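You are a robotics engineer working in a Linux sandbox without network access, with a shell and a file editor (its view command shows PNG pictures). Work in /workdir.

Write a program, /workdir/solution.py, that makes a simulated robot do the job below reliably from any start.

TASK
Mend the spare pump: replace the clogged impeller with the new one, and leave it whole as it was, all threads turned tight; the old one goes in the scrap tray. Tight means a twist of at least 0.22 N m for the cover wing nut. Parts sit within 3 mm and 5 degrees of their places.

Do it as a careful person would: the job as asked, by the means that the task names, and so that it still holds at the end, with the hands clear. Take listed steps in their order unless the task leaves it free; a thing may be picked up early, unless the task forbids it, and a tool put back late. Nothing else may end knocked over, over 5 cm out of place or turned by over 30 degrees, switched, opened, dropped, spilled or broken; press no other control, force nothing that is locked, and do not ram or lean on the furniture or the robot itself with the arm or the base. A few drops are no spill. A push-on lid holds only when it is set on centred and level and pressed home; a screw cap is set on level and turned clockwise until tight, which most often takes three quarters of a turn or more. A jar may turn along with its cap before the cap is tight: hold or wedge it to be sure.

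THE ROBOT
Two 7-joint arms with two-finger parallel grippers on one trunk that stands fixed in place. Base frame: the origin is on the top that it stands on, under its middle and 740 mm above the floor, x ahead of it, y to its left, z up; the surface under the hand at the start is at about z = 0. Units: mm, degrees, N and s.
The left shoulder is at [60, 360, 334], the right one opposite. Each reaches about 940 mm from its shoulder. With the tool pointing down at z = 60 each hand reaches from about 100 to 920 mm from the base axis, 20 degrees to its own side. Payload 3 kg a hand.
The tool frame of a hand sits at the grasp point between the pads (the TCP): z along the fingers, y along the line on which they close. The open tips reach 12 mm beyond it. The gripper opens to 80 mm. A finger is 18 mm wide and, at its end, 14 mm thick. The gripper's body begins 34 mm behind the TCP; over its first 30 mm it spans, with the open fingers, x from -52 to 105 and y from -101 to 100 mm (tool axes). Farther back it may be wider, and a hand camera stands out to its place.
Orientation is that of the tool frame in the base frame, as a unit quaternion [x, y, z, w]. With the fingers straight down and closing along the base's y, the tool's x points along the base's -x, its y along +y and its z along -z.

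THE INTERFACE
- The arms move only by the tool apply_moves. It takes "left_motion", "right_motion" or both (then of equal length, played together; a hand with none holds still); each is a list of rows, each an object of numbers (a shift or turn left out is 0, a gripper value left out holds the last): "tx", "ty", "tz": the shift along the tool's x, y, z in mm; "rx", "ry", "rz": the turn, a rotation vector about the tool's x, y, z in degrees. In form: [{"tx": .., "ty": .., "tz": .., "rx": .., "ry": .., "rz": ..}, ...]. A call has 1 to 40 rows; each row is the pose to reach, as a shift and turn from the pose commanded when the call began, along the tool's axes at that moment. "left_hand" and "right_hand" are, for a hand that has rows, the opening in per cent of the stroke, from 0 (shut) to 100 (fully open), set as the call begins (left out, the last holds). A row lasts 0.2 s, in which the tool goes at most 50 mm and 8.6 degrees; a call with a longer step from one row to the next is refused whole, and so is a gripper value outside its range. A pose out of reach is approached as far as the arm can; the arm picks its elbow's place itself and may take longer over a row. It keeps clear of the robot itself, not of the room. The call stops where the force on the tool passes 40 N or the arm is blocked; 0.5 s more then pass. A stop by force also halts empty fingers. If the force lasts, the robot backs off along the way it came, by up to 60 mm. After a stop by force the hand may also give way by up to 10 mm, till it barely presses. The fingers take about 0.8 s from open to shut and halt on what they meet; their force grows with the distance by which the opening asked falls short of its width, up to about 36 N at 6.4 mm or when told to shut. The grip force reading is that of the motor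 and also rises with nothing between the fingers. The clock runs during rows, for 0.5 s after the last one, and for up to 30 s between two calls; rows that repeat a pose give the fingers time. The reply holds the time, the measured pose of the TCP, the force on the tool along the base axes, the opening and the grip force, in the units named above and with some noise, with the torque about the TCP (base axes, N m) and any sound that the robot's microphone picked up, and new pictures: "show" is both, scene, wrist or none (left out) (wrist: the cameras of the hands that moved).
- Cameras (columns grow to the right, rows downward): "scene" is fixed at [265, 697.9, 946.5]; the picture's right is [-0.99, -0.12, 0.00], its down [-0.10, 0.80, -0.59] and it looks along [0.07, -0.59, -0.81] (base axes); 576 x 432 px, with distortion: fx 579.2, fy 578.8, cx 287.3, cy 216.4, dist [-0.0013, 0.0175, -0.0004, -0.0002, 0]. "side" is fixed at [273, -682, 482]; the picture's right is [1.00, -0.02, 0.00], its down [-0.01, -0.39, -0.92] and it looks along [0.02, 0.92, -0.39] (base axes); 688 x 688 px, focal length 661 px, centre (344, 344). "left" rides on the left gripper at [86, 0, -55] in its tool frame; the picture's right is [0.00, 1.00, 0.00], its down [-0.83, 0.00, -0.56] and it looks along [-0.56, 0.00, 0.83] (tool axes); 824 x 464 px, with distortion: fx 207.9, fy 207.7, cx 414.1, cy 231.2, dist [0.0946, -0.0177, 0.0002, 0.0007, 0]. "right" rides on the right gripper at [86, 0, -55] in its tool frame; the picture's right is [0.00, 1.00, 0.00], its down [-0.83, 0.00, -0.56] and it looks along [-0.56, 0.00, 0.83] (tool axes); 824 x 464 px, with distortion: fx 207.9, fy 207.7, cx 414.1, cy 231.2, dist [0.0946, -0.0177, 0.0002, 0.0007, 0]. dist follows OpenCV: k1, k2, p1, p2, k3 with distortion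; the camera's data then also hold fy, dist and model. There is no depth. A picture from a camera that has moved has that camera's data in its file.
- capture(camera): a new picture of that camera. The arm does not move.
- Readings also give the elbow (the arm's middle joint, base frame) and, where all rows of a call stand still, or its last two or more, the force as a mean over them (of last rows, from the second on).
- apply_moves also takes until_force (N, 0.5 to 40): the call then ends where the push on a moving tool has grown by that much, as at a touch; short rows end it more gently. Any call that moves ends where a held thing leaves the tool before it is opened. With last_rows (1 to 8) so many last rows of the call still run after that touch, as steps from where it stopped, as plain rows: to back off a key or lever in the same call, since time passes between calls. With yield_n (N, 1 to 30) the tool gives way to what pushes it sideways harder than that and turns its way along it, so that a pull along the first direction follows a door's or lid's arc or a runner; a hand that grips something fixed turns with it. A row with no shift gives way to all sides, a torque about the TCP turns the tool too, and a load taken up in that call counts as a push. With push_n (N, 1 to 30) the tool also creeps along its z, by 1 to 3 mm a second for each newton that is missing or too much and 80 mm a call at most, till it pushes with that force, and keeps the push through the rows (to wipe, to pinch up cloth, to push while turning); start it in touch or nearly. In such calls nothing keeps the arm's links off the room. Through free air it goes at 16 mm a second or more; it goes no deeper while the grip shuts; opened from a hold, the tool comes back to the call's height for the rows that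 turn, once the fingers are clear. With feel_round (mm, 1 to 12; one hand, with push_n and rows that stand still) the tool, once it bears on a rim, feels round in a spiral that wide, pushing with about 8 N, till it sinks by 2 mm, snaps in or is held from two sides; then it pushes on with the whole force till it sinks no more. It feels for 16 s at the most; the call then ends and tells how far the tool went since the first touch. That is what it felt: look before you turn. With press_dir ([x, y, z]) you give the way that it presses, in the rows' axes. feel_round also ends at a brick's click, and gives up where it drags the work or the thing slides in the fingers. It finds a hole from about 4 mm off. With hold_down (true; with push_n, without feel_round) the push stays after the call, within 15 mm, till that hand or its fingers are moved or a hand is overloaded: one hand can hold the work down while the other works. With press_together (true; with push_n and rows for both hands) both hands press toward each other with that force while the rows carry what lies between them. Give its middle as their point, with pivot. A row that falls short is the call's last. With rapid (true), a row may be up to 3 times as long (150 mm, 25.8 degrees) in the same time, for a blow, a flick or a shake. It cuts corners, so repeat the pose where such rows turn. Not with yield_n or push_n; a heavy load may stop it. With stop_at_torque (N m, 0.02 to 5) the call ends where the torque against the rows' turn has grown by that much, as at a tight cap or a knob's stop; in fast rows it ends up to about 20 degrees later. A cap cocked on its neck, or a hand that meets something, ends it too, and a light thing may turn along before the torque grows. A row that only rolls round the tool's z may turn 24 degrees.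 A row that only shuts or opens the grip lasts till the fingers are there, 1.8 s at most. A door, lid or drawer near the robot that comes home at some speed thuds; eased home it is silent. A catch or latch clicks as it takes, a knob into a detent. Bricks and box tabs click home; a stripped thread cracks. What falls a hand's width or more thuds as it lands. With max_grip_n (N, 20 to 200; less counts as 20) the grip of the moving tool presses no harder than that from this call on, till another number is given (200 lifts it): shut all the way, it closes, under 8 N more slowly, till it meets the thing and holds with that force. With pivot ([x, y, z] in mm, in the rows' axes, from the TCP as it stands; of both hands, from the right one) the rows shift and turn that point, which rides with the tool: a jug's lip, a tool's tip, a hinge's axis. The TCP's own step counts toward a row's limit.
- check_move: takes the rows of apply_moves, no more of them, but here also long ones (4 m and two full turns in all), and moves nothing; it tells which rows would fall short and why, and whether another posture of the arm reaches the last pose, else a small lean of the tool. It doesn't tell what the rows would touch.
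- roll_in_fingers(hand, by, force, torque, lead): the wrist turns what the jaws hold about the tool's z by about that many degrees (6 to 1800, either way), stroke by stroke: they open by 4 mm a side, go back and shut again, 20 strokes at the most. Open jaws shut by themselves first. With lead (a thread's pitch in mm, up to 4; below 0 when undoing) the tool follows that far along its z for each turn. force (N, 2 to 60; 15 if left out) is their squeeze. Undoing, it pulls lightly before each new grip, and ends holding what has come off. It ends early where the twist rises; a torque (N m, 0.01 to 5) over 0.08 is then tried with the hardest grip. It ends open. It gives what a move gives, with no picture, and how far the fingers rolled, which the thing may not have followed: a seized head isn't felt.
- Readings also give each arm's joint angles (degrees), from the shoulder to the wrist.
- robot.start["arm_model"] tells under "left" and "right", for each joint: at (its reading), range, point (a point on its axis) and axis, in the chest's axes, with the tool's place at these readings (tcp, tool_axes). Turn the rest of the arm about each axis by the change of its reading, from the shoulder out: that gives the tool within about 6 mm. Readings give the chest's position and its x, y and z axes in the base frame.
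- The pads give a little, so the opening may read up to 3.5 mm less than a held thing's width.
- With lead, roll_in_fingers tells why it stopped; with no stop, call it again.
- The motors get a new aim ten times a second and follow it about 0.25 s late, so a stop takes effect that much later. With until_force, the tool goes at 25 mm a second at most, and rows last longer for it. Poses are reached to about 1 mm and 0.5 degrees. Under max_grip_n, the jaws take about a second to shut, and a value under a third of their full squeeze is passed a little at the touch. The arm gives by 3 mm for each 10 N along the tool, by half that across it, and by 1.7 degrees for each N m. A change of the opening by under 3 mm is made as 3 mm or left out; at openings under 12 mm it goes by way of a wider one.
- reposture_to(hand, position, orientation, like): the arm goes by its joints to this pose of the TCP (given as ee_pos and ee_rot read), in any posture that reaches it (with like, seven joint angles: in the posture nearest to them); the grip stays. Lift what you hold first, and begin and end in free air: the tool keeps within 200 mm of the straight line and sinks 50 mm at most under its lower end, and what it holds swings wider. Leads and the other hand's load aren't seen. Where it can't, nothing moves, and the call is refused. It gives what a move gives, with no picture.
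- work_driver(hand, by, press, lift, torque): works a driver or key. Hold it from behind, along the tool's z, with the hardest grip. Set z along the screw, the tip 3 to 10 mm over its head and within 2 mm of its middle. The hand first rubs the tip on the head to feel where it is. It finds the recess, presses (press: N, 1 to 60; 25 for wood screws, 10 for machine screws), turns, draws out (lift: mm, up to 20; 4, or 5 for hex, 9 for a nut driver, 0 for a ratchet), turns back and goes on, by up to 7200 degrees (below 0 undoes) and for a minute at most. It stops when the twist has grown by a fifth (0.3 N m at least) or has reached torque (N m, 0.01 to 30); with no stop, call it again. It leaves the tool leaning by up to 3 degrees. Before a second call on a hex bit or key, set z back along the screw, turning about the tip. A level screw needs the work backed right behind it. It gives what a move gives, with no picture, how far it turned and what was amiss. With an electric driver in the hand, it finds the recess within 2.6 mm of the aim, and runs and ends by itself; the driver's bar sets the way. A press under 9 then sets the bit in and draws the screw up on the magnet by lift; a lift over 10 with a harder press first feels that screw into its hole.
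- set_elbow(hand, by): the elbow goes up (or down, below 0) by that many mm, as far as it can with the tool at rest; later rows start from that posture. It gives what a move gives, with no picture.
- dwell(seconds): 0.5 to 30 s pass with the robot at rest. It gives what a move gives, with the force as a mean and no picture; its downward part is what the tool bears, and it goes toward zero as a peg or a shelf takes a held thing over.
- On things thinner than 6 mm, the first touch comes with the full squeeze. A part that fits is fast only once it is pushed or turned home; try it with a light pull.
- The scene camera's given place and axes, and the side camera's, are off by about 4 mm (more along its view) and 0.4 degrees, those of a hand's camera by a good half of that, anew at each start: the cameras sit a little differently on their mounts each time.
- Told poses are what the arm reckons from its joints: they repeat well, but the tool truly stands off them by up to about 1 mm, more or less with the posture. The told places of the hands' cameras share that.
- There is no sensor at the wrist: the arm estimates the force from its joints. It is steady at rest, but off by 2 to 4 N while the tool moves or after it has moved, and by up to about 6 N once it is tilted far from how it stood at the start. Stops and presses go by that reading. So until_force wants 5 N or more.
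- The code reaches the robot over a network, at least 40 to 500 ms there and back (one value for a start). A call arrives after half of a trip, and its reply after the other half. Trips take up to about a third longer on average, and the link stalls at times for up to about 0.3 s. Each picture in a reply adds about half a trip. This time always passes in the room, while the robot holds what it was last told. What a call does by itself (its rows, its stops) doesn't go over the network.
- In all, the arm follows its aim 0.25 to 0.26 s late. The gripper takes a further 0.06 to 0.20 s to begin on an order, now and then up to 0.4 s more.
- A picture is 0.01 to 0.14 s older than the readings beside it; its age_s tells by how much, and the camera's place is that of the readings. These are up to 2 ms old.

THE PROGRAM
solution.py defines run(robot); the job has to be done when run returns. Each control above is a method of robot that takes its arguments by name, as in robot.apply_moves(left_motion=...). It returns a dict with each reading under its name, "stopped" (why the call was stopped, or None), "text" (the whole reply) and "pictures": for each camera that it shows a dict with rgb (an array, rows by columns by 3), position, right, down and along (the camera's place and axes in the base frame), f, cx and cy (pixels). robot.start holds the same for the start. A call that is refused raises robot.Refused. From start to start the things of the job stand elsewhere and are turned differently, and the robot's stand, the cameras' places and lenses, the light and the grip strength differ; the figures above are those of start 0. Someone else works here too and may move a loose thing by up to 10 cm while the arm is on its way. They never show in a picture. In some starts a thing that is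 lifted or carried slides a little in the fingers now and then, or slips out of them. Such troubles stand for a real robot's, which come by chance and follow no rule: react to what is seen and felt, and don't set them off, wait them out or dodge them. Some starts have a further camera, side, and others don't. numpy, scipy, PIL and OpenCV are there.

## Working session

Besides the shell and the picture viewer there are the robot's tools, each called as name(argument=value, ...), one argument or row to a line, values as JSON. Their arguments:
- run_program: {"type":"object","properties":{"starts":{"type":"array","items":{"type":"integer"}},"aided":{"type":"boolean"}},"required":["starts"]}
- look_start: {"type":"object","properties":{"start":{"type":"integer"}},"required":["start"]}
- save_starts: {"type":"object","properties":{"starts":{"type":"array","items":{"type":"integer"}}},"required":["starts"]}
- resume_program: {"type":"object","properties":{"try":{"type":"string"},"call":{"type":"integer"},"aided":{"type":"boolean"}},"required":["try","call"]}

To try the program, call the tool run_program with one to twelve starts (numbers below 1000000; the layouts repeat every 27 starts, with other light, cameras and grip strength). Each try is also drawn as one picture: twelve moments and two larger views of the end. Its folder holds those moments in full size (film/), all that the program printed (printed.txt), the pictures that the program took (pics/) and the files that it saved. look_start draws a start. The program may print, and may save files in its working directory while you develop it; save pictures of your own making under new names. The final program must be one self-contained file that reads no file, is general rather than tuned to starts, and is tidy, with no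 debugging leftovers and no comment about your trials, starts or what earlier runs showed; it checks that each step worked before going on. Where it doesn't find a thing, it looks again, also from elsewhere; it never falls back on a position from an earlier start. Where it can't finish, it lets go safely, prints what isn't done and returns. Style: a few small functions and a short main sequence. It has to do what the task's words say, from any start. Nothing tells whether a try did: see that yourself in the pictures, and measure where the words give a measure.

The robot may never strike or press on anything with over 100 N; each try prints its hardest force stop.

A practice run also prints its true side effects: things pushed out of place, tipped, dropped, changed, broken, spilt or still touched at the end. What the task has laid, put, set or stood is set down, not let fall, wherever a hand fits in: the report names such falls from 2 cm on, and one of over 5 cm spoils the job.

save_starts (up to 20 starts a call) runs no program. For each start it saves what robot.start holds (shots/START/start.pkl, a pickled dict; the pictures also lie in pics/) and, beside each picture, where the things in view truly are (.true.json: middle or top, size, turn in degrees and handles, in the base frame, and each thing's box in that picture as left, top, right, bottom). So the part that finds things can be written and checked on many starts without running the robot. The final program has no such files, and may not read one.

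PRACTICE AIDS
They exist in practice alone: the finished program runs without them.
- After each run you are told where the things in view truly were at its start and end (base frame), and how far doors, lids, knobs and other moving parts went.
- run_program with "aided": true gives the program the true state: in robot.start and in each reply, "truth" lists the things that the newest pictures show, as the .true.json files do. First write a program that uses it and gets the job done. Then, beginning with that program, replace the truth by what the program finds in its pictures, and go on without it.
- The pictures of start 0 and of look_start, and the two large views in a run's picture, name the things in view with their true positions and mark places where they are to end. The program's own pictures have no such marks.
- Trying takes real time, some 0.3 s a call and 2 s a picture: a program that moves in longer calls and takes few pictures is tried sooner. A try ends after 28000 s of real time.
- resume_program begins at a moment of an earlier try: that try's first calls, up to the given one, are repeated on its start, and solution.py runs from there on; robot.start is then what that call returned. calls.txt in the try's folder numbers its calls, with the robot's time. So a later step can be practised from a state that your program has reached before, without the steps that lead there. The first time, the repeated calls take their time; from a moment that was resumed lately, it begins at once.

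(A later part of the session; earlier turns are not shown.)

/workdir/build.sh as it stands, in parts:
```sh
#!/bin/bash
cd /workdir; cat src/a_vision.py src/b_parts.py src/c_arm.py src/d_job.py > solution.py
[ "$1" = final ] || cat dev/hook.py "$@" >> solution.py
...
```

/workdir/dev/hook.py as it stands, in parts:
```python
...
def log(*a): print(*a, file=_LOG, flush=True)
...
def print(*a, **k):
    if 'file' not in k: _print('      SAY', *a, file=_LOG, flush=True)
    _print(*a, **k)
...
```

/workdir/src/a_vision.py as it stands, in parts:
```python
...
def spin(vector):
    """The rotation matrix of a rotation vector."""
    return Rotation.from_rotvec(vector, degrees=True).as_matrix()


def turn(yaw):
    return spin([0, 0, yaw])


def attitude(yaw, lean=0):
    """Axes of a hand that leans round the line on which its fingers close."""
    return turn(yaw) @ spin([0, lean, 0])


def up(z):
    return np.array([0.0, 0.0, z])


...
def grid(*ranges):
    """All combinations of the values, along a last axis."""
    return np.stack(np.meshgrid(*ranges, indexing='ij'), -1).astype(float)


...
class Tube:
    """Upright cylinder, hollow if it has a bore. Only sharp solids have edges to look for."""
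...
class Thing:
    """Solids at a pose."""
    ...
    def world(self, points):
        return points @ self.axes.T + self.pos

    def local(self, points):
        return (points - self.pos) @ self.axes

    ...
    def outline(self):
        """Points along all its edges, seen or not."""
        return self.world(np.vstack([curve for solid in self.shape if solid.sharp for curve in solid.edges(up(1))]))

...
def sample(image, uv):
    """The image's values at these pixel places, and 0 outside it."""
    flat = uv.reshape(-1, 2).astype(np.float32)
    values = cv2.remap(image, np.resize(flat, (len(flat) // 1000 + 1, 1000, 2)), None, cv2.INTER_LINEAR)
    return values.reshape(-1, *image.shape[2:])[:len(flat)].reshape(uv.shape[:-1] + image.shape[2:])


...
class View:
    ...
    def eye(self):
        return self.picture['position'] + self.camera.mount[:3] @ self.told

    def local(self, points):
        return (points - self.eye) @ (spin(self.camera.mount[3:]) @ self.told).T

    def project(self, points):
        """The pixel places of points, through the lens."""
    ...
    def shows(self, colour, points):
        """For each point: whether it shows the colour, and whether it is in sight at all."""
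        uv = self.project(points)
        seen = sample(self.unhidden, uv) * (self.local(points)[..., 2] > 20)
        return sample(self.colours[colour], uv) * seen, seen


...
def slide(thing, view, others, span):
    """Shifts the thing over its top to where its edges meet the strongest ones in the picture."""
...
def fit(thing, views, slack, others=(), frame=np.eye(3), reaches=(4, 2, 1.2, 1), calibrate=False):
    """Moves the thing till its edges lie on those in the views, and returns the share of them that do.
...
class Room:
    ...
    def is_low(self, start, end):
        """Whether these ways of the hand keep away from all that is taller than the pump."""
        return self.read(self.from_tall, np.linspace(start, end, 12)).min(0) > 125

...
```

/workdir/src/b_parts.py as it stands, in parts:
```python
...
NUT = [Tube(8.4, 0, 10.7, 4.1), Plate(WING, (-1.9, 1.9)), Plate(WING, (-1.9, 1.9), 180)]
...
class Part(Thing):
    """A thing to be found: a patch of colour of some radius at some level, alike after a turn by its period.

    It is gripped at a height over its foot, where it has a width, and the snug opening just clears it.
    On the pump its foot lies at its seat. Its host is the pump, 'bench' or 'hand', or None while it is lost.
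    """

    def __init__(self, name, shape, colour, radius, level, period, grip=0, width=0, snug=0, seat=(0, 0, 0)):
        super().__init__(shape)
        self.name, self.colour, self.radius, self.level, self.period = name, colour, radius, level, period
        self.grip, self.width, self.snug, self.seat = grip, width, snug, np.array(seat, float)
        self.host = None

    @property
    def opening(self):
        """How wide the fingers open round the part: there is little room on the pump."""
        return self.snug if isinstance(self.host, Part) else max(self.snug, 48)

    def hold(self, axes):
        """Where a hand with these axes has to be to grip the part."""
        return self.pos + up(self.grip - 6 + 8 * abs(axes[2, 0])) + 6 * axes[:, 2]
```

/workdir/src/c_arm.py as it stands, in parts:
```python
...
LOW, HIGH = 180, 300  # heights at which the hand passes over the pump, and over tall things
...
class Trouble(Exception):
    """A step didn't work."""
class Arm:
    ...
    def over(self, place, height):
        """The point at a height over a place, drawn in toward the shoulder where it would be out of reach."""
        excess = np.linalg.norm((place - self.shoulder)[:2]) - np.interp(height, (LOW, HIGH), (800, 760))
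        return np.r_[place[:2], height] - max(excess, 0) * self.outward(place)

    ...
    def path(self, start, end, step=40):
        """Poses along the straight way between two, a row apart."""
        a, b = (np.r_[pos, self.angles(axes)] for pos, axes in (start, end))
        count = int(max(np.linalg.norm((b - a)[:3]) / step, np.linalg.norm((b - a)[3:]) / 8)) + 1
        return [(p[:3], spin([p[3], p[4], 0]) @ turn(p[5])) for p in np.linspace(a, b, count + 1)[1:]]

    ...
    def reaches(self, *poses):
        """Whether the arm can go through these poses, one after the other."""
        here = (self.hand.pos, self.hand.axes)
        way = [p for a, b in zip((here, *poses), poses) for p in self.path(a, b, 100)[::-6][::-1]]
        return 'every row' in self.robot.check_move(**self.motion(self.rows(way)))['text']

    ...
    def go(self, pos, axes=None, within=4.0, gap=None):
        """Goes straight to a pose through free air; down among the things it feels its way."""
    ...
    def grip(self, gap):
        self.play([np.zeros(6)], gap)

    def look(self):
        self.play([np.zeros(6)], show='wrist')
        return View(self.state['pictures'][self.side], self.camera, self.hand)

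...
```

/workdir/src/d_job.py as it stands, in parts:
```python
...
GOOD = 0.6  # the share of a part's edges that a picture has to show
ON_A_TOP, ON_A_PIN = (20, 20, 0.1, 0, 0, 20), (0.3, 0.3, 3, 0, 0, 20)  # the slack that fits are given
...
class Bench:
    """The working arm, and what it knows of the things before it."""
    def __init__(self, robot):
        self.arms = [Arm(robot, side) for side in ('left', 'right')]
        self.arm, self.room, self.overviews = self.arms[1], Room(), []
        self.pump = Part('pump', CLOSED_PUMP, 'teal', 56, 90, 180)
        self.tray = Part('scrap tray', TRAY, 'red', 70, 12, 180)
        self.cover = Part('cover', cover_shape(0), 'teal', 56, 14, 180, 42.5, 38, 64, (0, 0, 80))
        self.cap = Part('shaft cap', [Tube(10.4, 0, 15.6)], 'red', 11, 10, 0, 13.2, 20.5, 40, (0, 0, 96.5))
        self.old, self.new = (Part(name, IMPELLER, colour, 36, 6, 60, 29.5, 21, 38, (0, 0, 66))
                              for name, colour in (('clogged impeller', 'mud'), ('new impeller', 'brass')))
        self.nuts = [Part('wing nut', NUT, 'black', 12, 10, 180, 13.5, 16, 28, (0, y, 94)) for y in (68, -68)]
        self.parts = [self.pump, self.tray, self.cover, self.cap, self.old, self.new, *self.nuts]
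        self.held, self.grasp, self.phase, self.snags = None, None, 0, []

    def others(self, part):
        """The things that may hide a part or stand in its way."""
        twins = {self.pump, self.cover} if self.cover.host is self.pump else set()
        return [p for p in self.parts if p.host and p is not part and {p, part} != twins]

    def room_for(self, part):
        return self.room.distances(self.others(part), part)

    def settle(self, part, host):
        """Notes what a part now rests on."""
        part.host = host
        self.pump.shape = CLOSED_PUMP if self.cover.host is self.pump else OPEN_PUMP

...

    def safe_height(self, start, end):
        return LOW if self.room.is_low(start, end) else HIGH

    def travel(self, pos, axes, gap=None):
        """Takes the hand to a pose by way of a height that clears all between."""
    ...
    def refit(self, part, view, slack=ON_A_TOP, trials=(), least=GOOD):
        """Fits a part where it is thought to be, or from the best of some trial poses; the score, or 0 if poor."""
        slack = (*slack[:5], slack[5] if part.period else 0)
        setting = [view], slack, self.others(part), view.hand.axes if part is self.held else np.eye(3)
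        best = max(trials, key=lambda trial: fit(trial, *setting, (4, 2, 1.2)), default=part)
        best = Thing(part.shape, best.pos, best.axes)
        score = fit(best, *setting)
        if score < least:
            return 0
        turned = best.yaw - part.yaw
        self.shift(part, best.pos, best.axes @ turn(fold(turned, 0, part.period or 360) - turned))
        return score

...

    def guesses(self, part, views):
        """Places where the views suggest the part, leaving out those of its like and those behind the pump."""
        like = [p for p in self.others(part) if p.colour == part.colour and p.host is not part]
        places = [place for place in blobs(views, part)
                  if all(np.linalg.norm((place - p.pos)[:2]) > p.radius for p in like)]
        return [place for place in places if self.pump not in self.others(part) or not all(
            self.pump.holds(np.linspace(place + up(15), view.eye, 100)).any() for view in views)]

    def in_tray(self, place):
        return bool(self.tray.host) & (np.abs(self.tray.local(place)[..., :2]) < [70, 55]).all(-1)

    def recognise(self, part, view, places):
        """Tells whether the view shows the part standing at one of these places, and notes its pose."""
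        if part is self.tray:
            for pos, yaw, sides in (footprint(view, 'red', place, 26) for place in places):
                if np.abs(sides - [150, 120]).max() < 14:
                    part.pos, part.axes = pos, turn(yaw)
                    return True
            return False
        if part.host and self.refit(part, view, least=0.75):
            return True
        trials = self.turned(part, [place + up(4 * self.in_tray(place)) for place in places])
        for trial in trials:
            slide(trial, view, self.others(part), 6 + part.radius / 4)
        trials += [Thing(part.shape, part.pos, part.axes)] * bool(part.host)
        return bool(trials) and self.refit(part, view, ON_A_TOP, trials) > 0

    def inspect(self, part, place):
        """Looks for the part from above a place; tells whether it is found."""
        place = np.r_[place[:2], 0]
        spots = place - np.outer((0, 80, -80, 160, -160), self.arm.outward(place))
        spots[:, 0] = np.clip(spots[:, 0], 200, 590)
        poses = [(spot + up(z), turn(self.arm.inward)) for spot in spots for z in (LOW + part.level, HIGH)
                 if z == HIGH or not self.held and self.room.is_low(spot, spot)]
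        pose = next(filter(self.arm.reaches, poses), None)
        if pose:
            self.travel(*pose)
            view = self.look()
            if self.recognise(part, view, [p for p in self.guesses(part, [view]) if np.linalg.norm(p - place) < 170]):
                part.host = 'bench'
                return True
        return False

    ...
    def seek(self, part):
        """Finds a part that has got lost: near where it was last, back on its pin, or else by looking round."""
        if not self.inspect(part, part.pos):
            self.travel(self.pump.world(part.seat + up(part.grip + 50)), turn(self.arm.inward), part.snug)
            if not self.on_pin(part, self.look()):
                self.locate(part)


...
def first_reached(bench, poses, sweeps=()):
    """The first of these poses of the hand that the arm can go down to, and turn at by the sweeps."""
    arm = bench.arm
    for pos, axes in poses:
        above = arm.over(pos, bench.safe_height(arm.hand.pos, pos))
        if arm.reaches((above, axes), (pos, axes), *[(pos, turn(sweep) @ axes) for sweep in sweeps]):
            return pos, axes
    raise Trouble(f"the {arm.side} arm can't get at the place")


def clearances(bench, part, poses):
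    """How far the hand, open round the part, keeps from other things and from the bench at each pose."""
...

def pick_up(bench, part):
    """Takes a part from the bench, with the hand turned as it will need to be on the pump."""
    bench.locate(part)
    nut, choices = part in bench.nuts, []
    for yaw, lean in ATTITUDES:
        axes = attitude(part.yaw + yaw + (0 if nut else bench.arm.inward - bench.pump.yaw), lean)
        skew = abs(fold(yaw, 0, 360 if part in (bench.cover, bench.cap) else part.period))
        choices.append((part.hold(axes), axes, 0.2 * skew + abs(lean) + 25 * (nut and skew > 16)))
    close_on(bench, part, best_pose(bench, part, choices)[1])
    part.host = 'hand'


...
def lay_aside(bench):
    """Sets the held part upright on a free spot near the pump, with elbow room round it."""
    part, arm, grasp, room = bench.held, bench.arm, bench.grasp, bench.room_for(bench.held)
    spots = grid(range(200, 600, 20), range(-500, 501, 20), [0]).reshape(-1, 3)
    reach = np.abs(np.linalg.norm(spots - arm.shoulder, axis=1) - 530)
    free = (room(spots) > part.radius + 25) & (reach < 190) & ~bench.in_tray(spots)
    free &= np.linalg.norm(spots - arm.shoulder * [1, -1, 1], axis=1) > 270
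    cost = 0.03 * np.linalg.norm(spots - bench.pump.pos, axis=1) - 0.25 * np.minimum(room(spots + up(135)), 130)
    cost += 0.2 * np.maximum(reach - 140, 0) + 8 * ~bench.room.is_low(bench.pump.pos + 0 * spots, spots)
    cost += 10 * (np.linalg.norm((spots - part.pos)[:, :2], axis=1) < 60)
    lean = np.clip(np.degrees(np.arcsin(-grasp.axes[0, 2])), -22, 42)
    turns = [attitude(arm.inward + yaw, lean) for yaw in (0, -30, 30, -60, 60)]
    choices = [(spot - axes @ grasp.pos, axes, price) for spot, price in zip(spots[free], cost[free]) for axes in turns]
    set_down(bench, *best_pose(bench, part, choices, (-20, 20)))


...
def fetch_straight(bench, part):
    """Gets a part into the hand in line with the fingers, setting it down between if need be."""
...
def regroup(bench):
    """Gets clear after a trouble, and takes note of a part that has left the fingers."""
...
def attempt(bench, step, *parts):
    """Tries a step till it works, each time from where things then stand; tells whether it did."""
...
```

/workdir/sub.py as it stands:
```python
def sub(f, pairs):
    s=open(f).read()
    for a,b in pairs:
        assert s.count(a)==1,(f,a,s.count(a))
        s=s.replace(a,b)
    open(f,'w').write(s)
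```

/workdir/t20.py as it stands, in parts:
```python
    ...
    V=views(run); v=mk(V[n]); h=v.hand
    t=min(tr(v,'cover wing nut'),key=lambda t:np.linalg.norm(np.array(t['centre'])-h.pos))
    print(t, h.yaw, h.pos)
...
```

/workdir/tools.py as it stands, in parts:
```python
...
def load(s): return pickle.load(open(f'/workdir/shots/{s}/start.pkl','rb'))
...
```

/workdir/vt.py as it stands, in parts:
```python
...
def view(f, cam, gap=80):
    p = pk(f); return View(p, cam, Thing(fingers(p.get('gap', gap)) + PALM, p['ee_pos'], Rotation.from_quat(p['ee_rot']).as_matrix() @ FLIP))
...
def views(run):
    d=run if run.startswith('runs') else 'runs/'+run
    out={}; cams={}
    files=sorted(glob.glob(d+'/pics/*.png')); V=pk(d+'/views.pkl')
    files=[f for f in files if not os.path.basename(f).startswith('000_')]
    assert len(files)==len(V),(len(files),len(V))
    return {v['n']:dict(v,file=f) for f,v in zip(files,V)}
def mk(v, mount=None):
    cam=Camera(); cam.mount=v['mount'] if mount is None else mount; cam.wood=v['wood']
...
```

View /workdir/v/a.png

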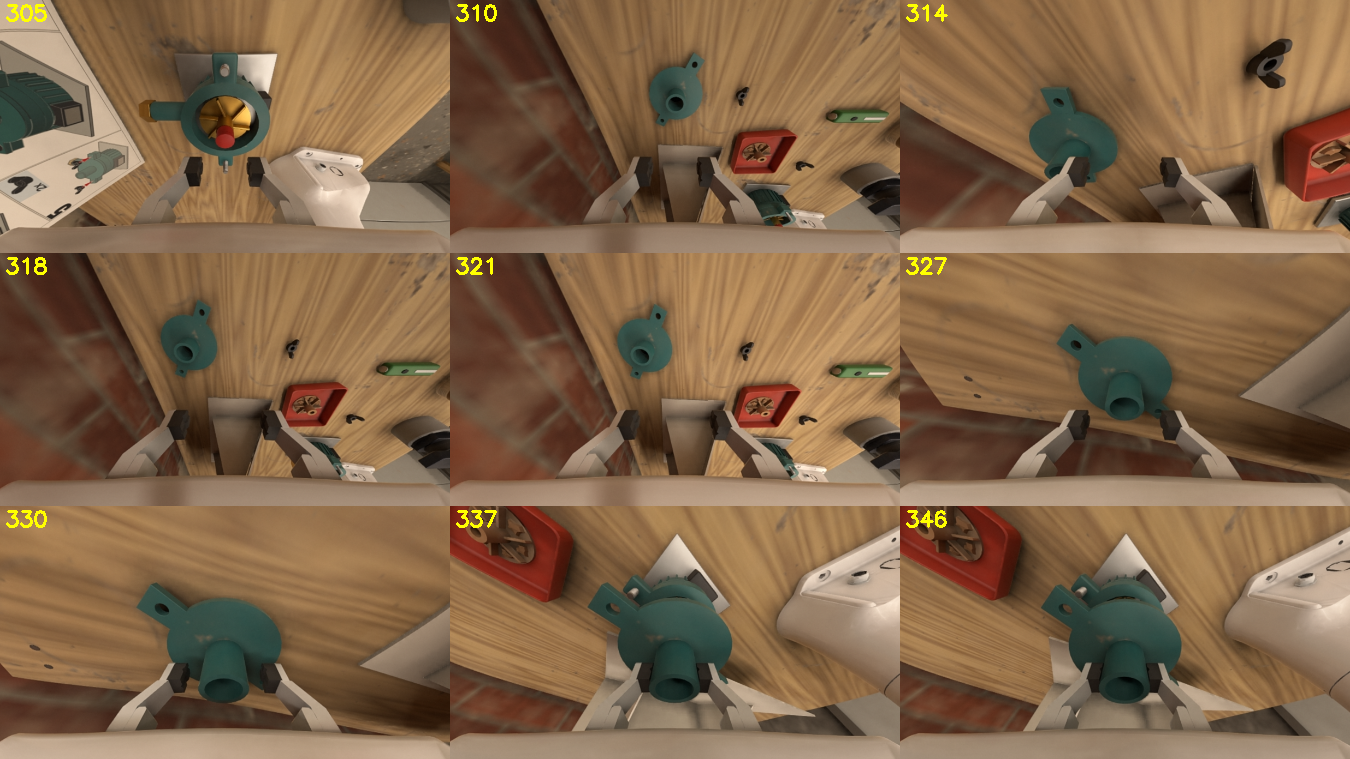

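```bash
cd /workdir && python3 - <<'E'
import json,glob,os,cv2,numpy as np
fs=sorted(glob.glob('runs/032_start201/pics/*.json'))
sel=[]
for f in fs[33:52]:
    d=json.load(open(f)); print(os.path.basename(f), [round(x) for x in d['position']], [round(x,2) for x in d['along']])
ims=[]
for f in fs[36:42]:
    im=cv2.imread(f.replace('.json','.png'))[100:400,212:612]; cv2.putText(im,os.path.basename(f)[:3],(5,20),0,0.7,(0,255,255),2); ims.append(im)
cv2.imwrite('v/a.png',np.vstack([np.hstack(ims[i:i+3]) for i in (0,3)]))
E
cat dev/drop.py
```

```text
175_right.json [246, 113, 178] [0.0, 0.56, -0.83]
184_right.json [440, -346, 142] [-0.0, 0.56, -0.83]
190_right.json [440, -346, 133] [-0.0, 0.56, -0.83]
194_right.json [246, 112, 207] [-0.0, 0.57, -0.82]
197_right.json [246, 113, 193] [-0.0, 0.57, -0.82]
200_right.json [245, 114, 166] [0.0, 0.56, -0.83]
213_right.json [360, -206, 245] [-0.0, 0.57, -0.82]
216_right.json [244, 114, 215] [0.0, 0.57, -0.82]
220_right.json [300, -236, 456] [-0.0, 0.56, -0.83]
224_right.json [275, -296, 245] [-0.0, 0.57, -0.82]
228_right.json [336, -1, 456] [0.56, 0.0, -0.83]
232_right.json [335, -119, 246] [-0.0, 0.56, -0.83]
235_right.json [300, 115, 455] [-0.0, 0.56, -0.83]
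238_right.json [201, -41, 246] [-0.0, 0.56, -0.83]
242_right.json [264, 300, 455] [0.56, -0.0, -0.83]
245_right.json [245, -161, 244] [-0.0, 0.56, -0.83]
248_right.json [272, -294, 246] [0.0, 0.56, -0.83]
251_right.json [300, -236, 455] [0.0, 0.56, -0.83]
254_right.json [272, -297, 246] [-0.01, 0.56, -0.83]

# ---- forced drops
_play = Arm.play
def _dplay(s, rows, gap=None, **o):
    b = _S['bench']
    if 'rng' not in _S:
        _S['rng'] = np.random.default_rng(int(abs(s.robot.start['pictures']['scene']['position'][0]) * 1000)); _S['due'] = _S['rng'].exponential(_RATE)
    moving = np.linalg.norm(rows[-1][:3]) > 5
    if b.held and b.held.host == 'hand' and moving and 'put_on>push' not in _who() + '>' and 'start_thread>push' not in _who() and 'regroup' not in _who():
        if _S['due'] < len(rows):
            k = int(_S['due']) + 1; _S['due'] = _S['rng'].exponential(_RATE)
            if _play(s, rows[:k], gap, **o): return s.state['stopped']
            log(f'      DROP {b.held.name} in {_who()} from hand {s.hand.pos} rel pump {b.pump.local(s.hand.pos)}')
            _play(s, [np.zeros(6)] * 3, b.held.width + 8); _play(s, [np.r_[0, 0, -1., 0, 0, 0]] * 3)
            if s.hand.pos[2] < 170: _play(s, [np.r_[0, 0, -35., 0, 0, 0]])
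            _play(s, [np.zeros(6)], 0)
            raise Trouble('a part slipped out of the fingers')
        _S['due'] -= len(rows)
    return _play(s, rows, gap, **o)
Arm.play = _dplay
_RATE = 60
```

View /workdir/v/a.png

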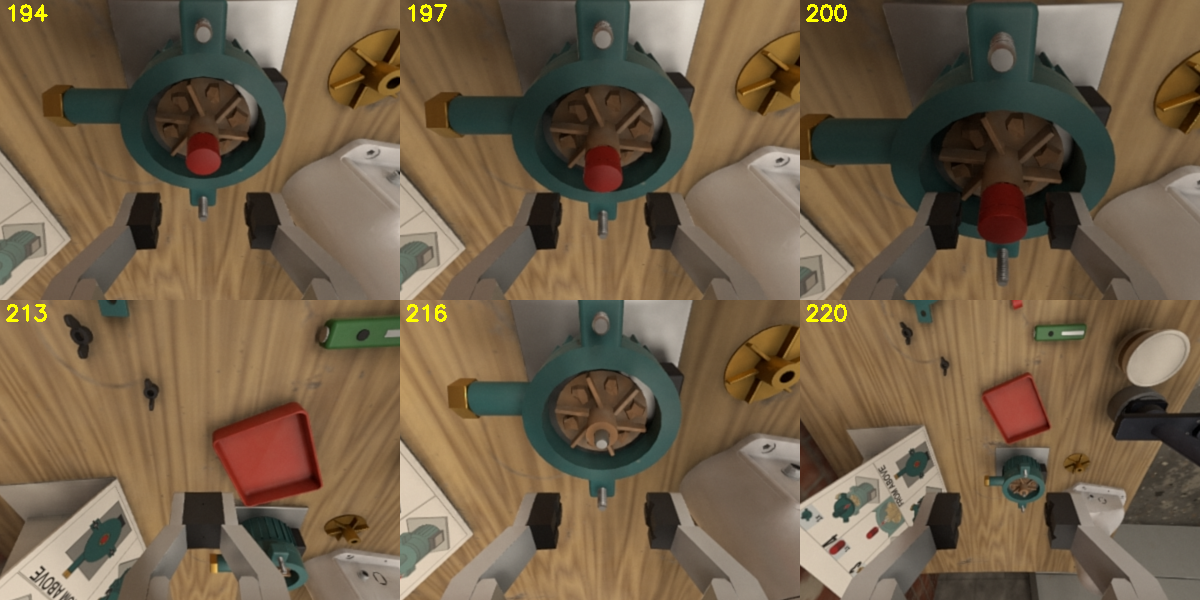

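```bash
cd /workdir && python3 - <<'E'
import json,glob,os,cv2,numpy as np
fs=sorted(glob.glob('runs/032_start201/pics/*.json'))
ims=[]
for f in fs[42:]:
    d=json.load(open(f)); p=np.array(d['position']); q=np.array([273,-209,10.])-p
    c=[q@d[k] for k in ('right','down','along')]
    if np.linalg.norm(q)<270 and c[2]>0 and abs(c[0]/c[2])<0.8 and abs(c[1]/c[2])<0.8:
        u,v=int(d['cx']+d['f']*c[0]/c[2]),int(d['cy']+d['f']*c[1]/c[2])
        im=cv2.resize(cv2.imread(f.replace('.json','.png'))[v-45:v+45,u-45:u+45],None,fx=3,fy=3,interpolation=cv2.INTER_CUBIC); cv2.putText(im,os.path.basename(f)[:3]+' z%d'%p[2],(5,20),0,0.6,(0,255,255),2); ims.append(im)
print(len(ims)); ims=ims[:8]
cv2.imwrite('v/a.png',np.vstack([np.hstack(ims[i:i+4]) for i in (0,4)]))
E
```

```text
26
```

View /workdir/v/a.png

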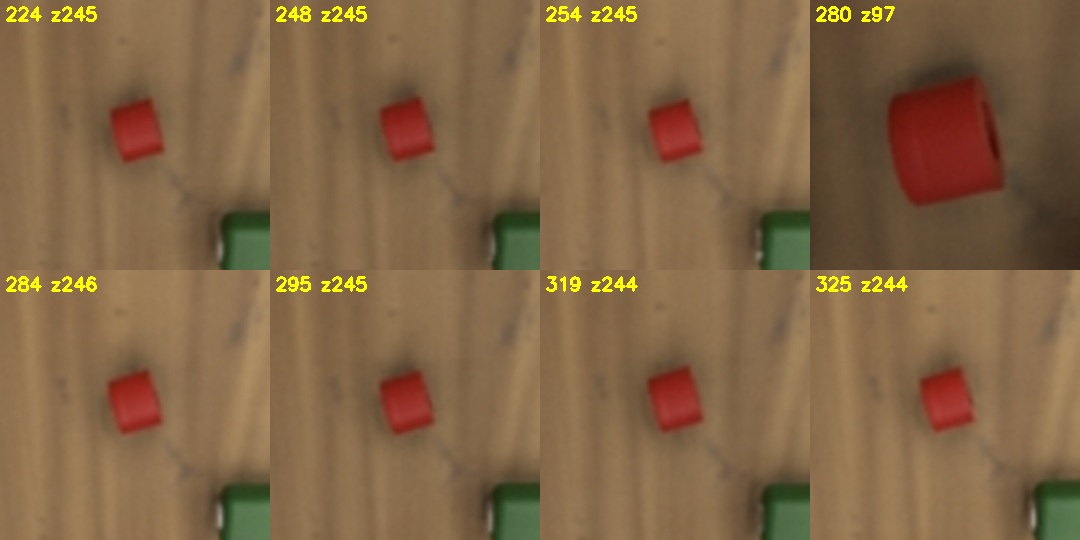

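```bash
cd /workdir && cat > t21.py <<'E'
from vt import *
import sys
ims=[]
for d in sorted(glob.glob('runs/02[678]_start*')):
    try: V=views(d)
    except Exception as e: print(d,'skip',str(e)[:40]); continue
    seen={}
    for n,v in V.items():
        for t in v['truth'] or []:
            if t.get('tilt',0)>20 and t['name'] in('shaft cap','cover wing nut') and t['centre'][2]<25 and v['gap']>-1:
                key=(t['name'],round(t['centre'][0]/8),round(t['centre'][1]/8))
                dist=np.linalg.norm(np.array(v['meta']['position'])-t['centre'])
                lat=np.linalg.norm((np.array(v['ee_pos'])-t['centre'])[:2])
                if lat<60 and (key not in seen or dist<seen[key][0]): seen[key]=(dist,n,t)
    for key,(dist,n,t) in seen.items():
        print(d[5:],n,t['name'],t['centre'],t['yaw'],t['tilt'],t['size'],round(dist))
        v=mk(V[n]); u=v.project(np.array(t['centre'])); r=int(30*208/dist)
        im=cv2.resize(v.picture['rgb'][max(int(u[1])-r,0):int(u[1])+r,int(u[0])-r:int(u[0])+r],(200,200),interpolation=cv2.INTER_CUBIC)[...,::-1].copy()
        im=np.clip(im*1.4,0,255).astype(np.uint8)
        cv2.putText(im,f"{d[5:8]}/{d[14:]} {n} t{t['tilt']}",(2,14),0,0.45,(0,255,255),1); ims.append(im)
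while len(ims)%6: ims.append(np.zeros((200,200,3),np.uint8))
cv2.imwrite('v/a.png',np.vstack([np.hstack(ims[i:i+6]) for i in range(0,len(ims),6)]))
E
python3 t21.py
```

```text
runs/026_start18 skip [Errno 2] No such file or directory: 'ru
027_start108 376 cover wing nut [442.0, -5.0, 18.0] 62.0 73 [39.0, 17.0, 23.0] 116
027_start113 578 cover wing nut [234.0, -20.0, 7.0] -96.0 119 [39.0, 17.0, 23.0] 252
028_start108 137 cover wing nut [375.0, -15.0, 8.0] -84.0 90 [39.0, 17.0, 23.0] 121
028_start110 605 cover wing nut [322.0, 38.0, 8.0] 152.0 90 [39.0, 17.0, 23.0] 358
028_start112 420 cover wing nut [335.0, 99.0, 8.0] -50.0 90 [39.0, 17.0, 23.0] 122
028_start113 442 shaft cap [212.0, 63.0, 10.0] 173.0 90 [21.0, 21.0, 16.0] 103
028_start114 223 cover wing nut [335.0, 58.0, 8.0] 84.0 90 [39.0, 17.0, 23.0] 128
028_start115 645 cover wing nut [306.0, 49.0, 12.0] 116.0 90 [39.0, 17.0, 23.0] 246
```

View /workdir/v/a.png

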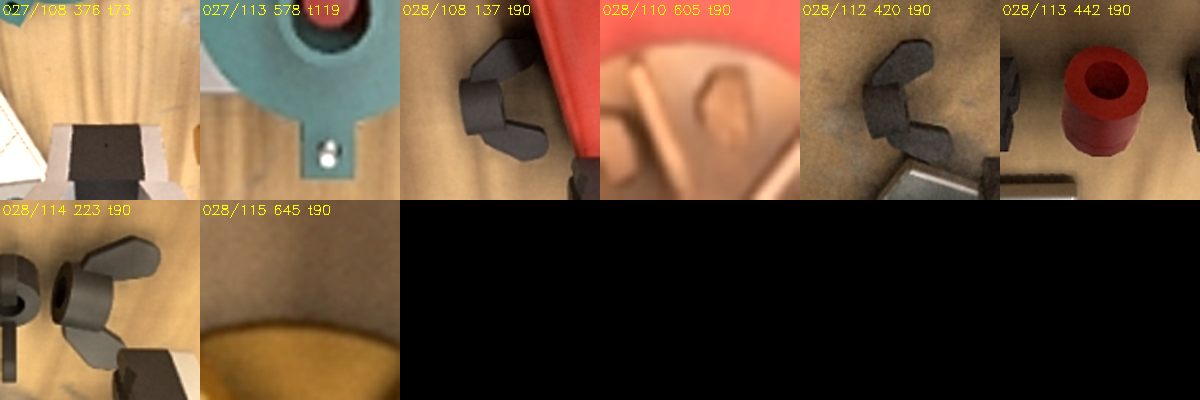

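```bash
cd /workdir && cat > t22.py <<'E'
from vt import *
import sys
CAP=[Tube(10.4,0,15.6)]
def best(shape,v,place,poses,slack):
    trials=[Thing(shape,place+off,a) for off,a in poses]
    for t in trials: slide(t,v,(),9)
    b=max(trials,key=lambda t:fit(t,[v],slack,(),np.eye(3),(4,2,1.2)))
    return fit(b,[v],slack),b
def hole(t,v):
    other=Thing(CAP,t.world(up(15.6)),t.axes@spin([180,0,0]))
    near=min((t,other),key=lambda t:t.local(v.eye)[2]); eye=near.local(v.eye)
    circle=np.array([turn(a)[:,0] for a in range(0,360,30)])
    i,o=(sample(v.image,v.project(near.world(r*circle))).mean() for r in (2.5,7.7))
    return f'face={-eye[2]/np.linalg.norm(eye):.2f} ratio={i/o:.2f}'
for d in sorted(sum((glob.glob(f'runs/{r}_start*') for r in sys.argv[2:]),[])):
    try: V=views(d)
    except Exception as e: continue
    cnt={}
    for n,vv in V.items():
        if not any(k in vv['who'] for k in('inspect','close_on')): continue
        for t in vv['truth'] or []:
            if t['name'] in('shaft cap','cover wing nut') and t['centre'][2]<14 and (t['tilt']>20)==(sys.argv[1]=='t'):
                c=np.array(t['centre']); lat=np.linalg.norm((np.array(vv['ee_pos'])-c)[:2])
                key=(t['name'],round(c[0]/8),round(c[1]/8),vv['ee_pos'][2]>100)
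                if lat>100 or cnt.get(key,0)>=(2 if sys.argv[1]=='t' else 1): continue
                cnt[key]=cnt.get(key,0)+1
                v=mk(vv); nut='nut' in t['name']; shape=NUT if nut else CAP; place=c*[1,1,0]+[2,-2,0]
                t0=time.time()
                q0,a=best(shape,v,place,[(0,turn(y)) for y in (range(0,180,9) if nut else [0])],(20,20,.1,0,0,20*nut))
                poses=[(up(8.4 if nut else 10.2)-a@up(10 if nut else 8),a) for y in range(0,360 if nut else 180,15) for r in ((-18,0,18) if nut else [0]) for a in [turn(y)@spin([90,0,0])@turn(r)]]
                q1,b=best(shape,v,place,poses,(20,20,.1,0,0,20))
                print(d[5:],n,t['name'][-3:],'tilt',t['tilt'],f"z={vv['ee_pos'][2]:.0f} lat={lat:.0f} up={q0:.2f} lying={q1:.2f}", f"roll={np.degrees(np.arcsin(b.axes[2,0])):.0f}" if nut else hole(b if q1>q0 else a,v), f'{time.time()-t0:.1f}s')
E
python3 t22.py t 027 028; echo; python3 t22.py u 031 > /tmp/u.txt; awk '{print}' /tmp/u.txt | grep cap | cut -d' ' -f1,2,6-11 | head -30; python3 - <<'E'
import re,numpy as np
for k in('nut','cap'):
    r=np.array([[float(x) for x in re.search(r'z=(\d+).*up=(\S+) lying=(\S+)',l).groups()] for l in open('/tmp/u.txt') if k in l])
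    for m in (r[:,0]>100,r[:,0]<=100): print(k,m.sum(),np.percentile(r[m,1],[0,10,50]),np.percentile(r[m,2],[50,90,100]),np.percentile(r[m,2]-r[m,1],[50,90,100]))
E
```

```text
027_start113 446 nut tilt 119 z=190 lat=35 up=0.37 lying=0.44 roll=0 1.9s
027_start113 454 nut tilt 119 z=191 lat=33 up=0.03 lying=0.04 roll=0 1.9s
028_start108 85 nut tilt 90 z=190 lat=30 up=0.52 lying=0.81 roll=-18 2.0s
028_start108 88 nut tilt 90 z=189 lat=23 up=0.59 lying=0.88 roll=-18 2.1s
028_start108 127 nut tilt 90 z=42 lat=18 up=0.49 lying=0.87 roll=-18 1.8s
028_start108 137 nut tilt 90 z=42 lat=9 up=0.42 lying=0.85 roll=-18 1.7s
028_start110 524 nut tilt 90 z=301 lat=4 up=0.26 lying=0.44 roll=0 2.0s
028_start110 565 nut tilt 90 z=301 lat=6 up=0.43 lying=0.53 roll=18 2.0s
028_start112 143 nut tilt 90 z=190 lat=59 up=0.58 lying=0.81 roll=-18 1.9s
028_start112 146 nut tilt 90 z=189 lat=69 up=0.60 lying=0.85 roll=-18 1.9s
028_start112 420 nut tilt 90 z=42 lat=6 up=0.50 lying=0.86 roll=-18 1.8s
028_start113 383 cap tilt 90 z=190 lat=16 up=0.71 lying=0.92 face=0.27 ratio=0.67 0.2s
028_start113 386 cap tilt 90 z=190 lat=2 up=0.71 lying=0.93 face=0.30 ratio=0.63 0.2s
028_start113 389 cap tilt 90 z=41 lat=1 up=0.57 lying=0.95 face=0.66 ratio=0.62 0.1s
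028_start113 399 cap tilt 90 z=42 lat=1 up=0.58 lying=0.96 face=0.66 ratio=0.63 0.1s
028_start114 90 nut tilt 90 z=190 lat=25 up=0.53 lying=0.93 roll=-18 2.0s
028_start114 112 nut tilt 90 z=190 lat=5 up=0.52 lying=0.98 roll=-18 1.9s
028_start114 223 nut tilt 90 z=42 lat=25 up=0.42 lying=0.88 roll=-18 1.9s
028_start115 487 nut tilt 90 z=190 lat=71 up=0.38 lying=0.44 roll=18 2.1s
028_start115 497 nut tilt 90 z=190 lat=8 up=0.42 lying=0.44 roll=0 1.9s

031_start120 255 z=190 lat=2 up=1.00 lying=0.69 face=0.94 ratio=1.00
031_start120 259 z=41 lat=0 up=0.98 lying=0.60 face=0.68 ratio=0.96
031_start122 280 z=189 lat=1 up=1.00 lying=0.69 face=0.94 ratio=1.00
031_start122 283 z=41 lat=0 up=1.00 lying=0.61 face=0.68 ratio=0.98
031_start124 283 z=190 lat=1 up=0.97 lying=0.70 face=0.94 ratio=1.01
031_start124 287 z=41 lat=1 up=0.94 lying=0.66 face=0.68 ratio=0.99
031_start126 279 z=190 lat=2 up=0.98 lying=0.68 face=0.94 ratio=0.99
031_start126 283 z=41 lat=2 up=0.98 lying=0.67 face=0.69 ratio=0.99
031_start132 221 z=186 lat=60 up=0.98 lying=0.68 face=0.91 ratio=1.00
031_start132 294 z=41 lat=1 up=1.00 lying=0.60 face=0.67 ratio=1.03
031_start133 300 z=190 lat=3 up=0.93 lying=0.72 face=0.93 ratio=0.99
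031_start133 303 z=41 lat=1 up=0.97 lying=0.69 face=0.69 ratio=0.98
031_start134 262 z=191 lat=2 up=1.00 lying=0.64 face=0.94 ratio=1.00
031_start134 266 z=41 lat=1 up=0.98 lying=0.63 face=0.68 ratio=0.96
031_start135 267 z=190 lat=1 up=0.98 lying=0.70 face=0.94 ratio=1.00
031_start135 270 z=42 lat=2 up=1.00 lying=0.60 face=0.70 ratio=0.99
031_start136 342 z=190 lat=2 up=0.09 lying=0.10 face=0.08 ratio=1.00
031_start136 346 z=42 lat=1 up=0.47 lying=0.64 face=0.65 ratio=0.19
031_start137 287 z=190 lat=0 up=0.98 lying=0.68 face=0.94 ratio=0.99
031_start137 291 z=42 lat=1 up=0.93 lying=0.61 face=0.69 ratio=1.00
031_start138 242 z=185 lat=84 up=1.00 lying=0.85 face=0.80 ratio=1.03
031_start138 245 z=58 lat=83 up=1.00 lying=0.69 face=0.51 ratio=1.00
031_start139 267 z=191 lat=0 up=1.00 lying=0.71 face=0.94 ratio=1.00
031_start139 270 z=41 lat=2 up=1.00 lying=0.66 face=0.69 ratio=0.98
nut 26 [0.08  0.435 0.845] [0.6  0.67 0.69] [-0.225 -0.07   0.07 ]
nut 26 [0.27  0.425 0.84 ] [0.45  0.555 0.58 ] [-0.37  0.05  0.08]
cap 12 [0.09  0.934 0.98 ] [0.69  0.719 0.85 ] [-0.295 -0.156  0.01 ]
cap 12 [0.47  0.931 0.98 ] [0.635 0.688 0.69 ] [-0.33 -0.28  0.17]
```

```bash
cd /workdir && cp -r src dev/src_032 && python3 - <<'E'
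from sub import sub
sub('src/b_parts.py',[
('''        """Where a hand with these axes has to be to grip the part."""
        return self.pos + up(self.grip - 6 + 8 * abs(axes[2, 0])) + 6 * axes[:, 2]
''','''        """Where a hand with these axes has to be to grip the part, standing or fallen."""
        foot = self.pos if self.tilt < 45 else np.r_[self.world(up(11))[:2], self.outline()[:, 2].min() - 1]
        return foot + up(self.grip - 6 + 8 * abs(axes[2, 0])) + 6 * axes[:, 2]


def by_its_hole(cap, view, before):
    """The cap's ends differ only by the hole in its foot: its pose or the reverse, whichever the view shows."""
    ends = cap, Thing(cap.shape, cap.world(up(cap.shape[0].z1)), cap.axes @ spin([180, 0, 0]))
    near, far = sorted(ends, key=lambda end: end.local(view.eye)[2])
    if near.local(view.eye)[2] > -0.45 * np.linalg.norm(view.eye - near.pos):
        return max(ends, key=lambda end: end.axes[:, 2] @ before.axes[:, 2])
    ring = np.array([turn(angle)[:, 0] for angle in range(0, 360, 30)])
    middle, rim = (sample(view.image, view.project(near.world(r * ring))).mean() for r in (2.5, 7.7))
    return near if middle < 0.8 * rim else far
'''),
])
sub('src/c_arm.py',[
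("np.interp(height, (LOW, HIGH), (800, 760))","np.interp(height, (LOW, HIGH + 60), (800, 740))"),
])
sub('src/d_job.py',[
('''    def safe_height(self, start, end):
        return LOW if self.room.is_low(start, end) else HIGH
''','''    @property
    def high(self):
        """The height at which the hand and what hangs from it clear everything."""
        return HIGH + (self.held.grip if self.held else 0)

    def safe_height(self, start, end):
        return LOW if self.room.is_low(start, end) else self.high
'''),
('''        slack = (*slack[:5], slack[5] if part.period else 0)
''',''),
('''            return 0
        turned = best.yaw''','''            return 0
        if part is self.cap and slack is ON_A_TOP:
            best = by_its_hole(best, view, part)
        turned = best.yaw'''),
('''    def guesses(self, part, views):''','''    def toppled(self, part, places):
        """Trial poses of a nut or the cap on its side at these places; a nut lies on its hub and one wing."""
        ways = [turn(yaw) @ spin([90, 0, 0]) @ turn(roll) for yaw in range(0, 360, 15) for roll in (-19, 19)]
        return [Thing(part.shape, place + up(part.width / 2) - axes @ up(part.level), axes)
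                for place in places for axes in ways]

    def search(self, part, view, trials, least=GOOD):
        """Fits a part on the bench from rough trial poses, and from where it was; the score, or 0 if poor."""
        for trial in trials:
            slide(trial, view, self.others(part), 6 + part.radius / 4)
        trials = trials + [Thing(part.shape, part.pos, part.axes)] * bool(part.host)
        return self.refit(part, view, ON_A_TOP, trials, least) if trials else 0

    def guesses(self, part, views):'''),
('''        trials = self.turned(part, [place + up(4 * self.in_tray(place)) for place in places])
        for trial in trials:
            slide(trial, view, self.others(part), 6 + part.radius / 4)
        trials += [Thing(part.shape, part.pos, part.axes)] * bool(part.host)
        return bool(trials) and self.refit(part, view, ON_A_TOP, trials) > 0
''','''        places = [place + up(4 * self.in_tray(place)) for place in places]
        score = self.search(part, view, self.turned(part, places))
        if score < 0.85 and part in (self.cap, *self.nuts):
            score += self.search(part, view, self.toppled(part, places), max(score + 0.08, 0.72))
        return score > 0
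'''),
('''        """Tells whether the view shows the part standing at one of these places, and notes its pose."""''',
'''        """Tells whether the view shows the part on the bench at one of these places, and notes its pose."""'''),
('''for spot in spots for z in (LOW + part.level, HIGH)
                 if z == HIGH or not''','''for spot in spots for z in (LOW + part.level, self.high)
                 if z >= HIGH or not'''),
('''    arm = bench.arm
    bench.travel(part.hold(axes) + up(28), axes, part.opening)
    if not bench.refit(part, bench.look(), slack):
        bench.settle(part, None)
        raise Trouble(f'the {part.name} is not where it was')
''','''    arm, top = bench.arm, part.axes[:, 2]
    bench.travel(part.hold(axes) + up(28), axes, part.opening)
    if not bench.refit(part, bench.look(), slack):
        bench.settle(part, None)
        raise Trouble(f'the {part.name} is not where it was')
    if part.axes[:, 2] @ top < 0:
        raise Trouble(f'the {part.name} lies the other way round')
'''),
('''def pick_up(bench, part):
    """Takes a part from the bench, with the hand turned as it will need to be on the pump."""
''','''def righting_lean(held):
    """The lean of the hand that brings a part, held with these axes, nearest to upright on the bench."""
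    return np.clip(np.degrees(np.arctan2(-held[0, 2], held[2, 2])), -22, 42)


def pick_up(bench, part):
    """Takes a part from the bench, with the hand turned as it will need to be on the pump.

    A fallen part is taken with the hand leaning so that leaning the other way will stand it up.
    """
'''),
('''        choices.append((part.hold(axes), axes, 0.2 * skew + abs(lean) + 25 * (nut and skew > 16)))
''','''        held = axes.T @ part.axes
        tilt = Thing([], axes=attitude(0, righting_lean(held)) @ held).tilt
        if abs(held[1, 2]) < 0.14:
            choices.append((part.hold(axes), axes, 0.2 * skew + abs(lean) + 25 * (nut and skew > 16) + 3 * tilt))
'''),
('''    lean = np.clip(np.degrees(np.arcsin(-grasp.axes[0, 2])), -22, 42)
    turns = [attitude(arm.inward + yaw, lean) for yaw in (0, -30, 30, -60, 60)]
    choices = [(spot - axes @ grasp.pos, axes, price) for spot, price in zip(spots[free], cost[free]) for axes in turns]
''','''    turns = [attitude(arm.inward + yaw, righting_lean(grasp.axes)) for yaw in (0, -30, 30, -60, 60)]
    spots[:, 2] = -min(Thing(part.shape, axes=turns[0] @ grasp.axes).outline()[:, 2].min(), 0)
    choices = [(spot - axes @ grasp.pos, axes, price) for spot, price in zip(spots[free], cost[free]) for axes in turns]
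'''),
])
E
cat > dev/toss.py <<'E'

# ---- deliberate tosses of a nut and the cap
def _toss(bench, part):
    arm, rng = bench.arm, _S['rng']
    fetch_straight(bench, part)
    room = bench.room_for(part)
    spots = grid(range(200, 480, 20), range(-400, 401, 20), [0]).reshape(-1, 3)
    spots = spots[(room(spots) > 50) & (room(spots + up(60)) > 70) & (np.abs(np.linalg.norm(spots - arm.shoulder, axis=1) - 480) < 130)]
    for _ in range(60):
        spot = spots[rng.integers(len(spots))]
        axes = attitude(arm.inward + rng.uniform(-60, 150) * np.sign(arm.inward), rng.uniform(62, 80))
        pos = spot + up(75)
        if clearances(bench, part, [(pos, axes)])[0] > 12 and bench.room.is_low(pos, pos + 200 * axes[:, 2]) and arm.reaches((spot + up(LOW), axes), (pos, axes)): break
    else: raise Trouble('no toss')
    bench.travel(pos, axes)
    arm.grip(60); arm.grip(60); arm.go(pos + up(110))
    part.pos, bench.held = spot, None
    bench.settle(part, None)
    log(f'      TOSS {part.name} at {spot}')
_hole = by_its_hole
def _invert(bench, part):
    global by_its_hole
    bench.seek(part)
    if 45 < part.tilt < 135:
        try: pick_up(bench, part)
        except Trouble: regroup(bench); pick_up(bench, part)
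        bench.grasp = Thing([], bench.grasp.world(up(15.6)), bench.grasp.axes @ spin([180, 0, 0]))
        arm = bench.arm; here = arm.hand
        arm.go(here.pos + up(40))
        lean = -np.degrees(np.arcsin(here.axes[2, 0]))
        yaw = Thing([], axes=here.axes @ spin([0, -lean, 0])).yaw
        arm.go(here.pos + up(40), attitude(yaw, -45 if lean < 0 else 0)) if 0 else None
    log('      INVERTED')
def _stand(bench, part):
    fetch_straight(bench, part); lay_aside(bench); log(f'      STOOD {part.name}')
def _run(robot):
    bench = Bench(robot); _S['rng'] = np.random.default_rng(int(abs(robot.start['pictures']['scene']['position'][0]) * 1000))
    for step in [(choose_arm,), (measure_pump,), (find, bench.tray), (find, bench.new), (remove, bench.nuts[0]), (remove, bench.nuts[1]), (remove, bench.cover), (remove, bench.cap)]:
        if not attempt(bench, *step): return
    ok = {bench.cap: True, bench.nuts[0]: True}
    for k in range(3):
        for part in ok:
            if ok[part] and attempt(bench, _toss, part):
                ok[part] = attempt(bench, _stand, part)
                if not ok[part]: print('GAVE UP', part.name); attempt(bench, withdraw)
E
./build.sh dev/toss.py
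```

```text
1347 solution.py
```

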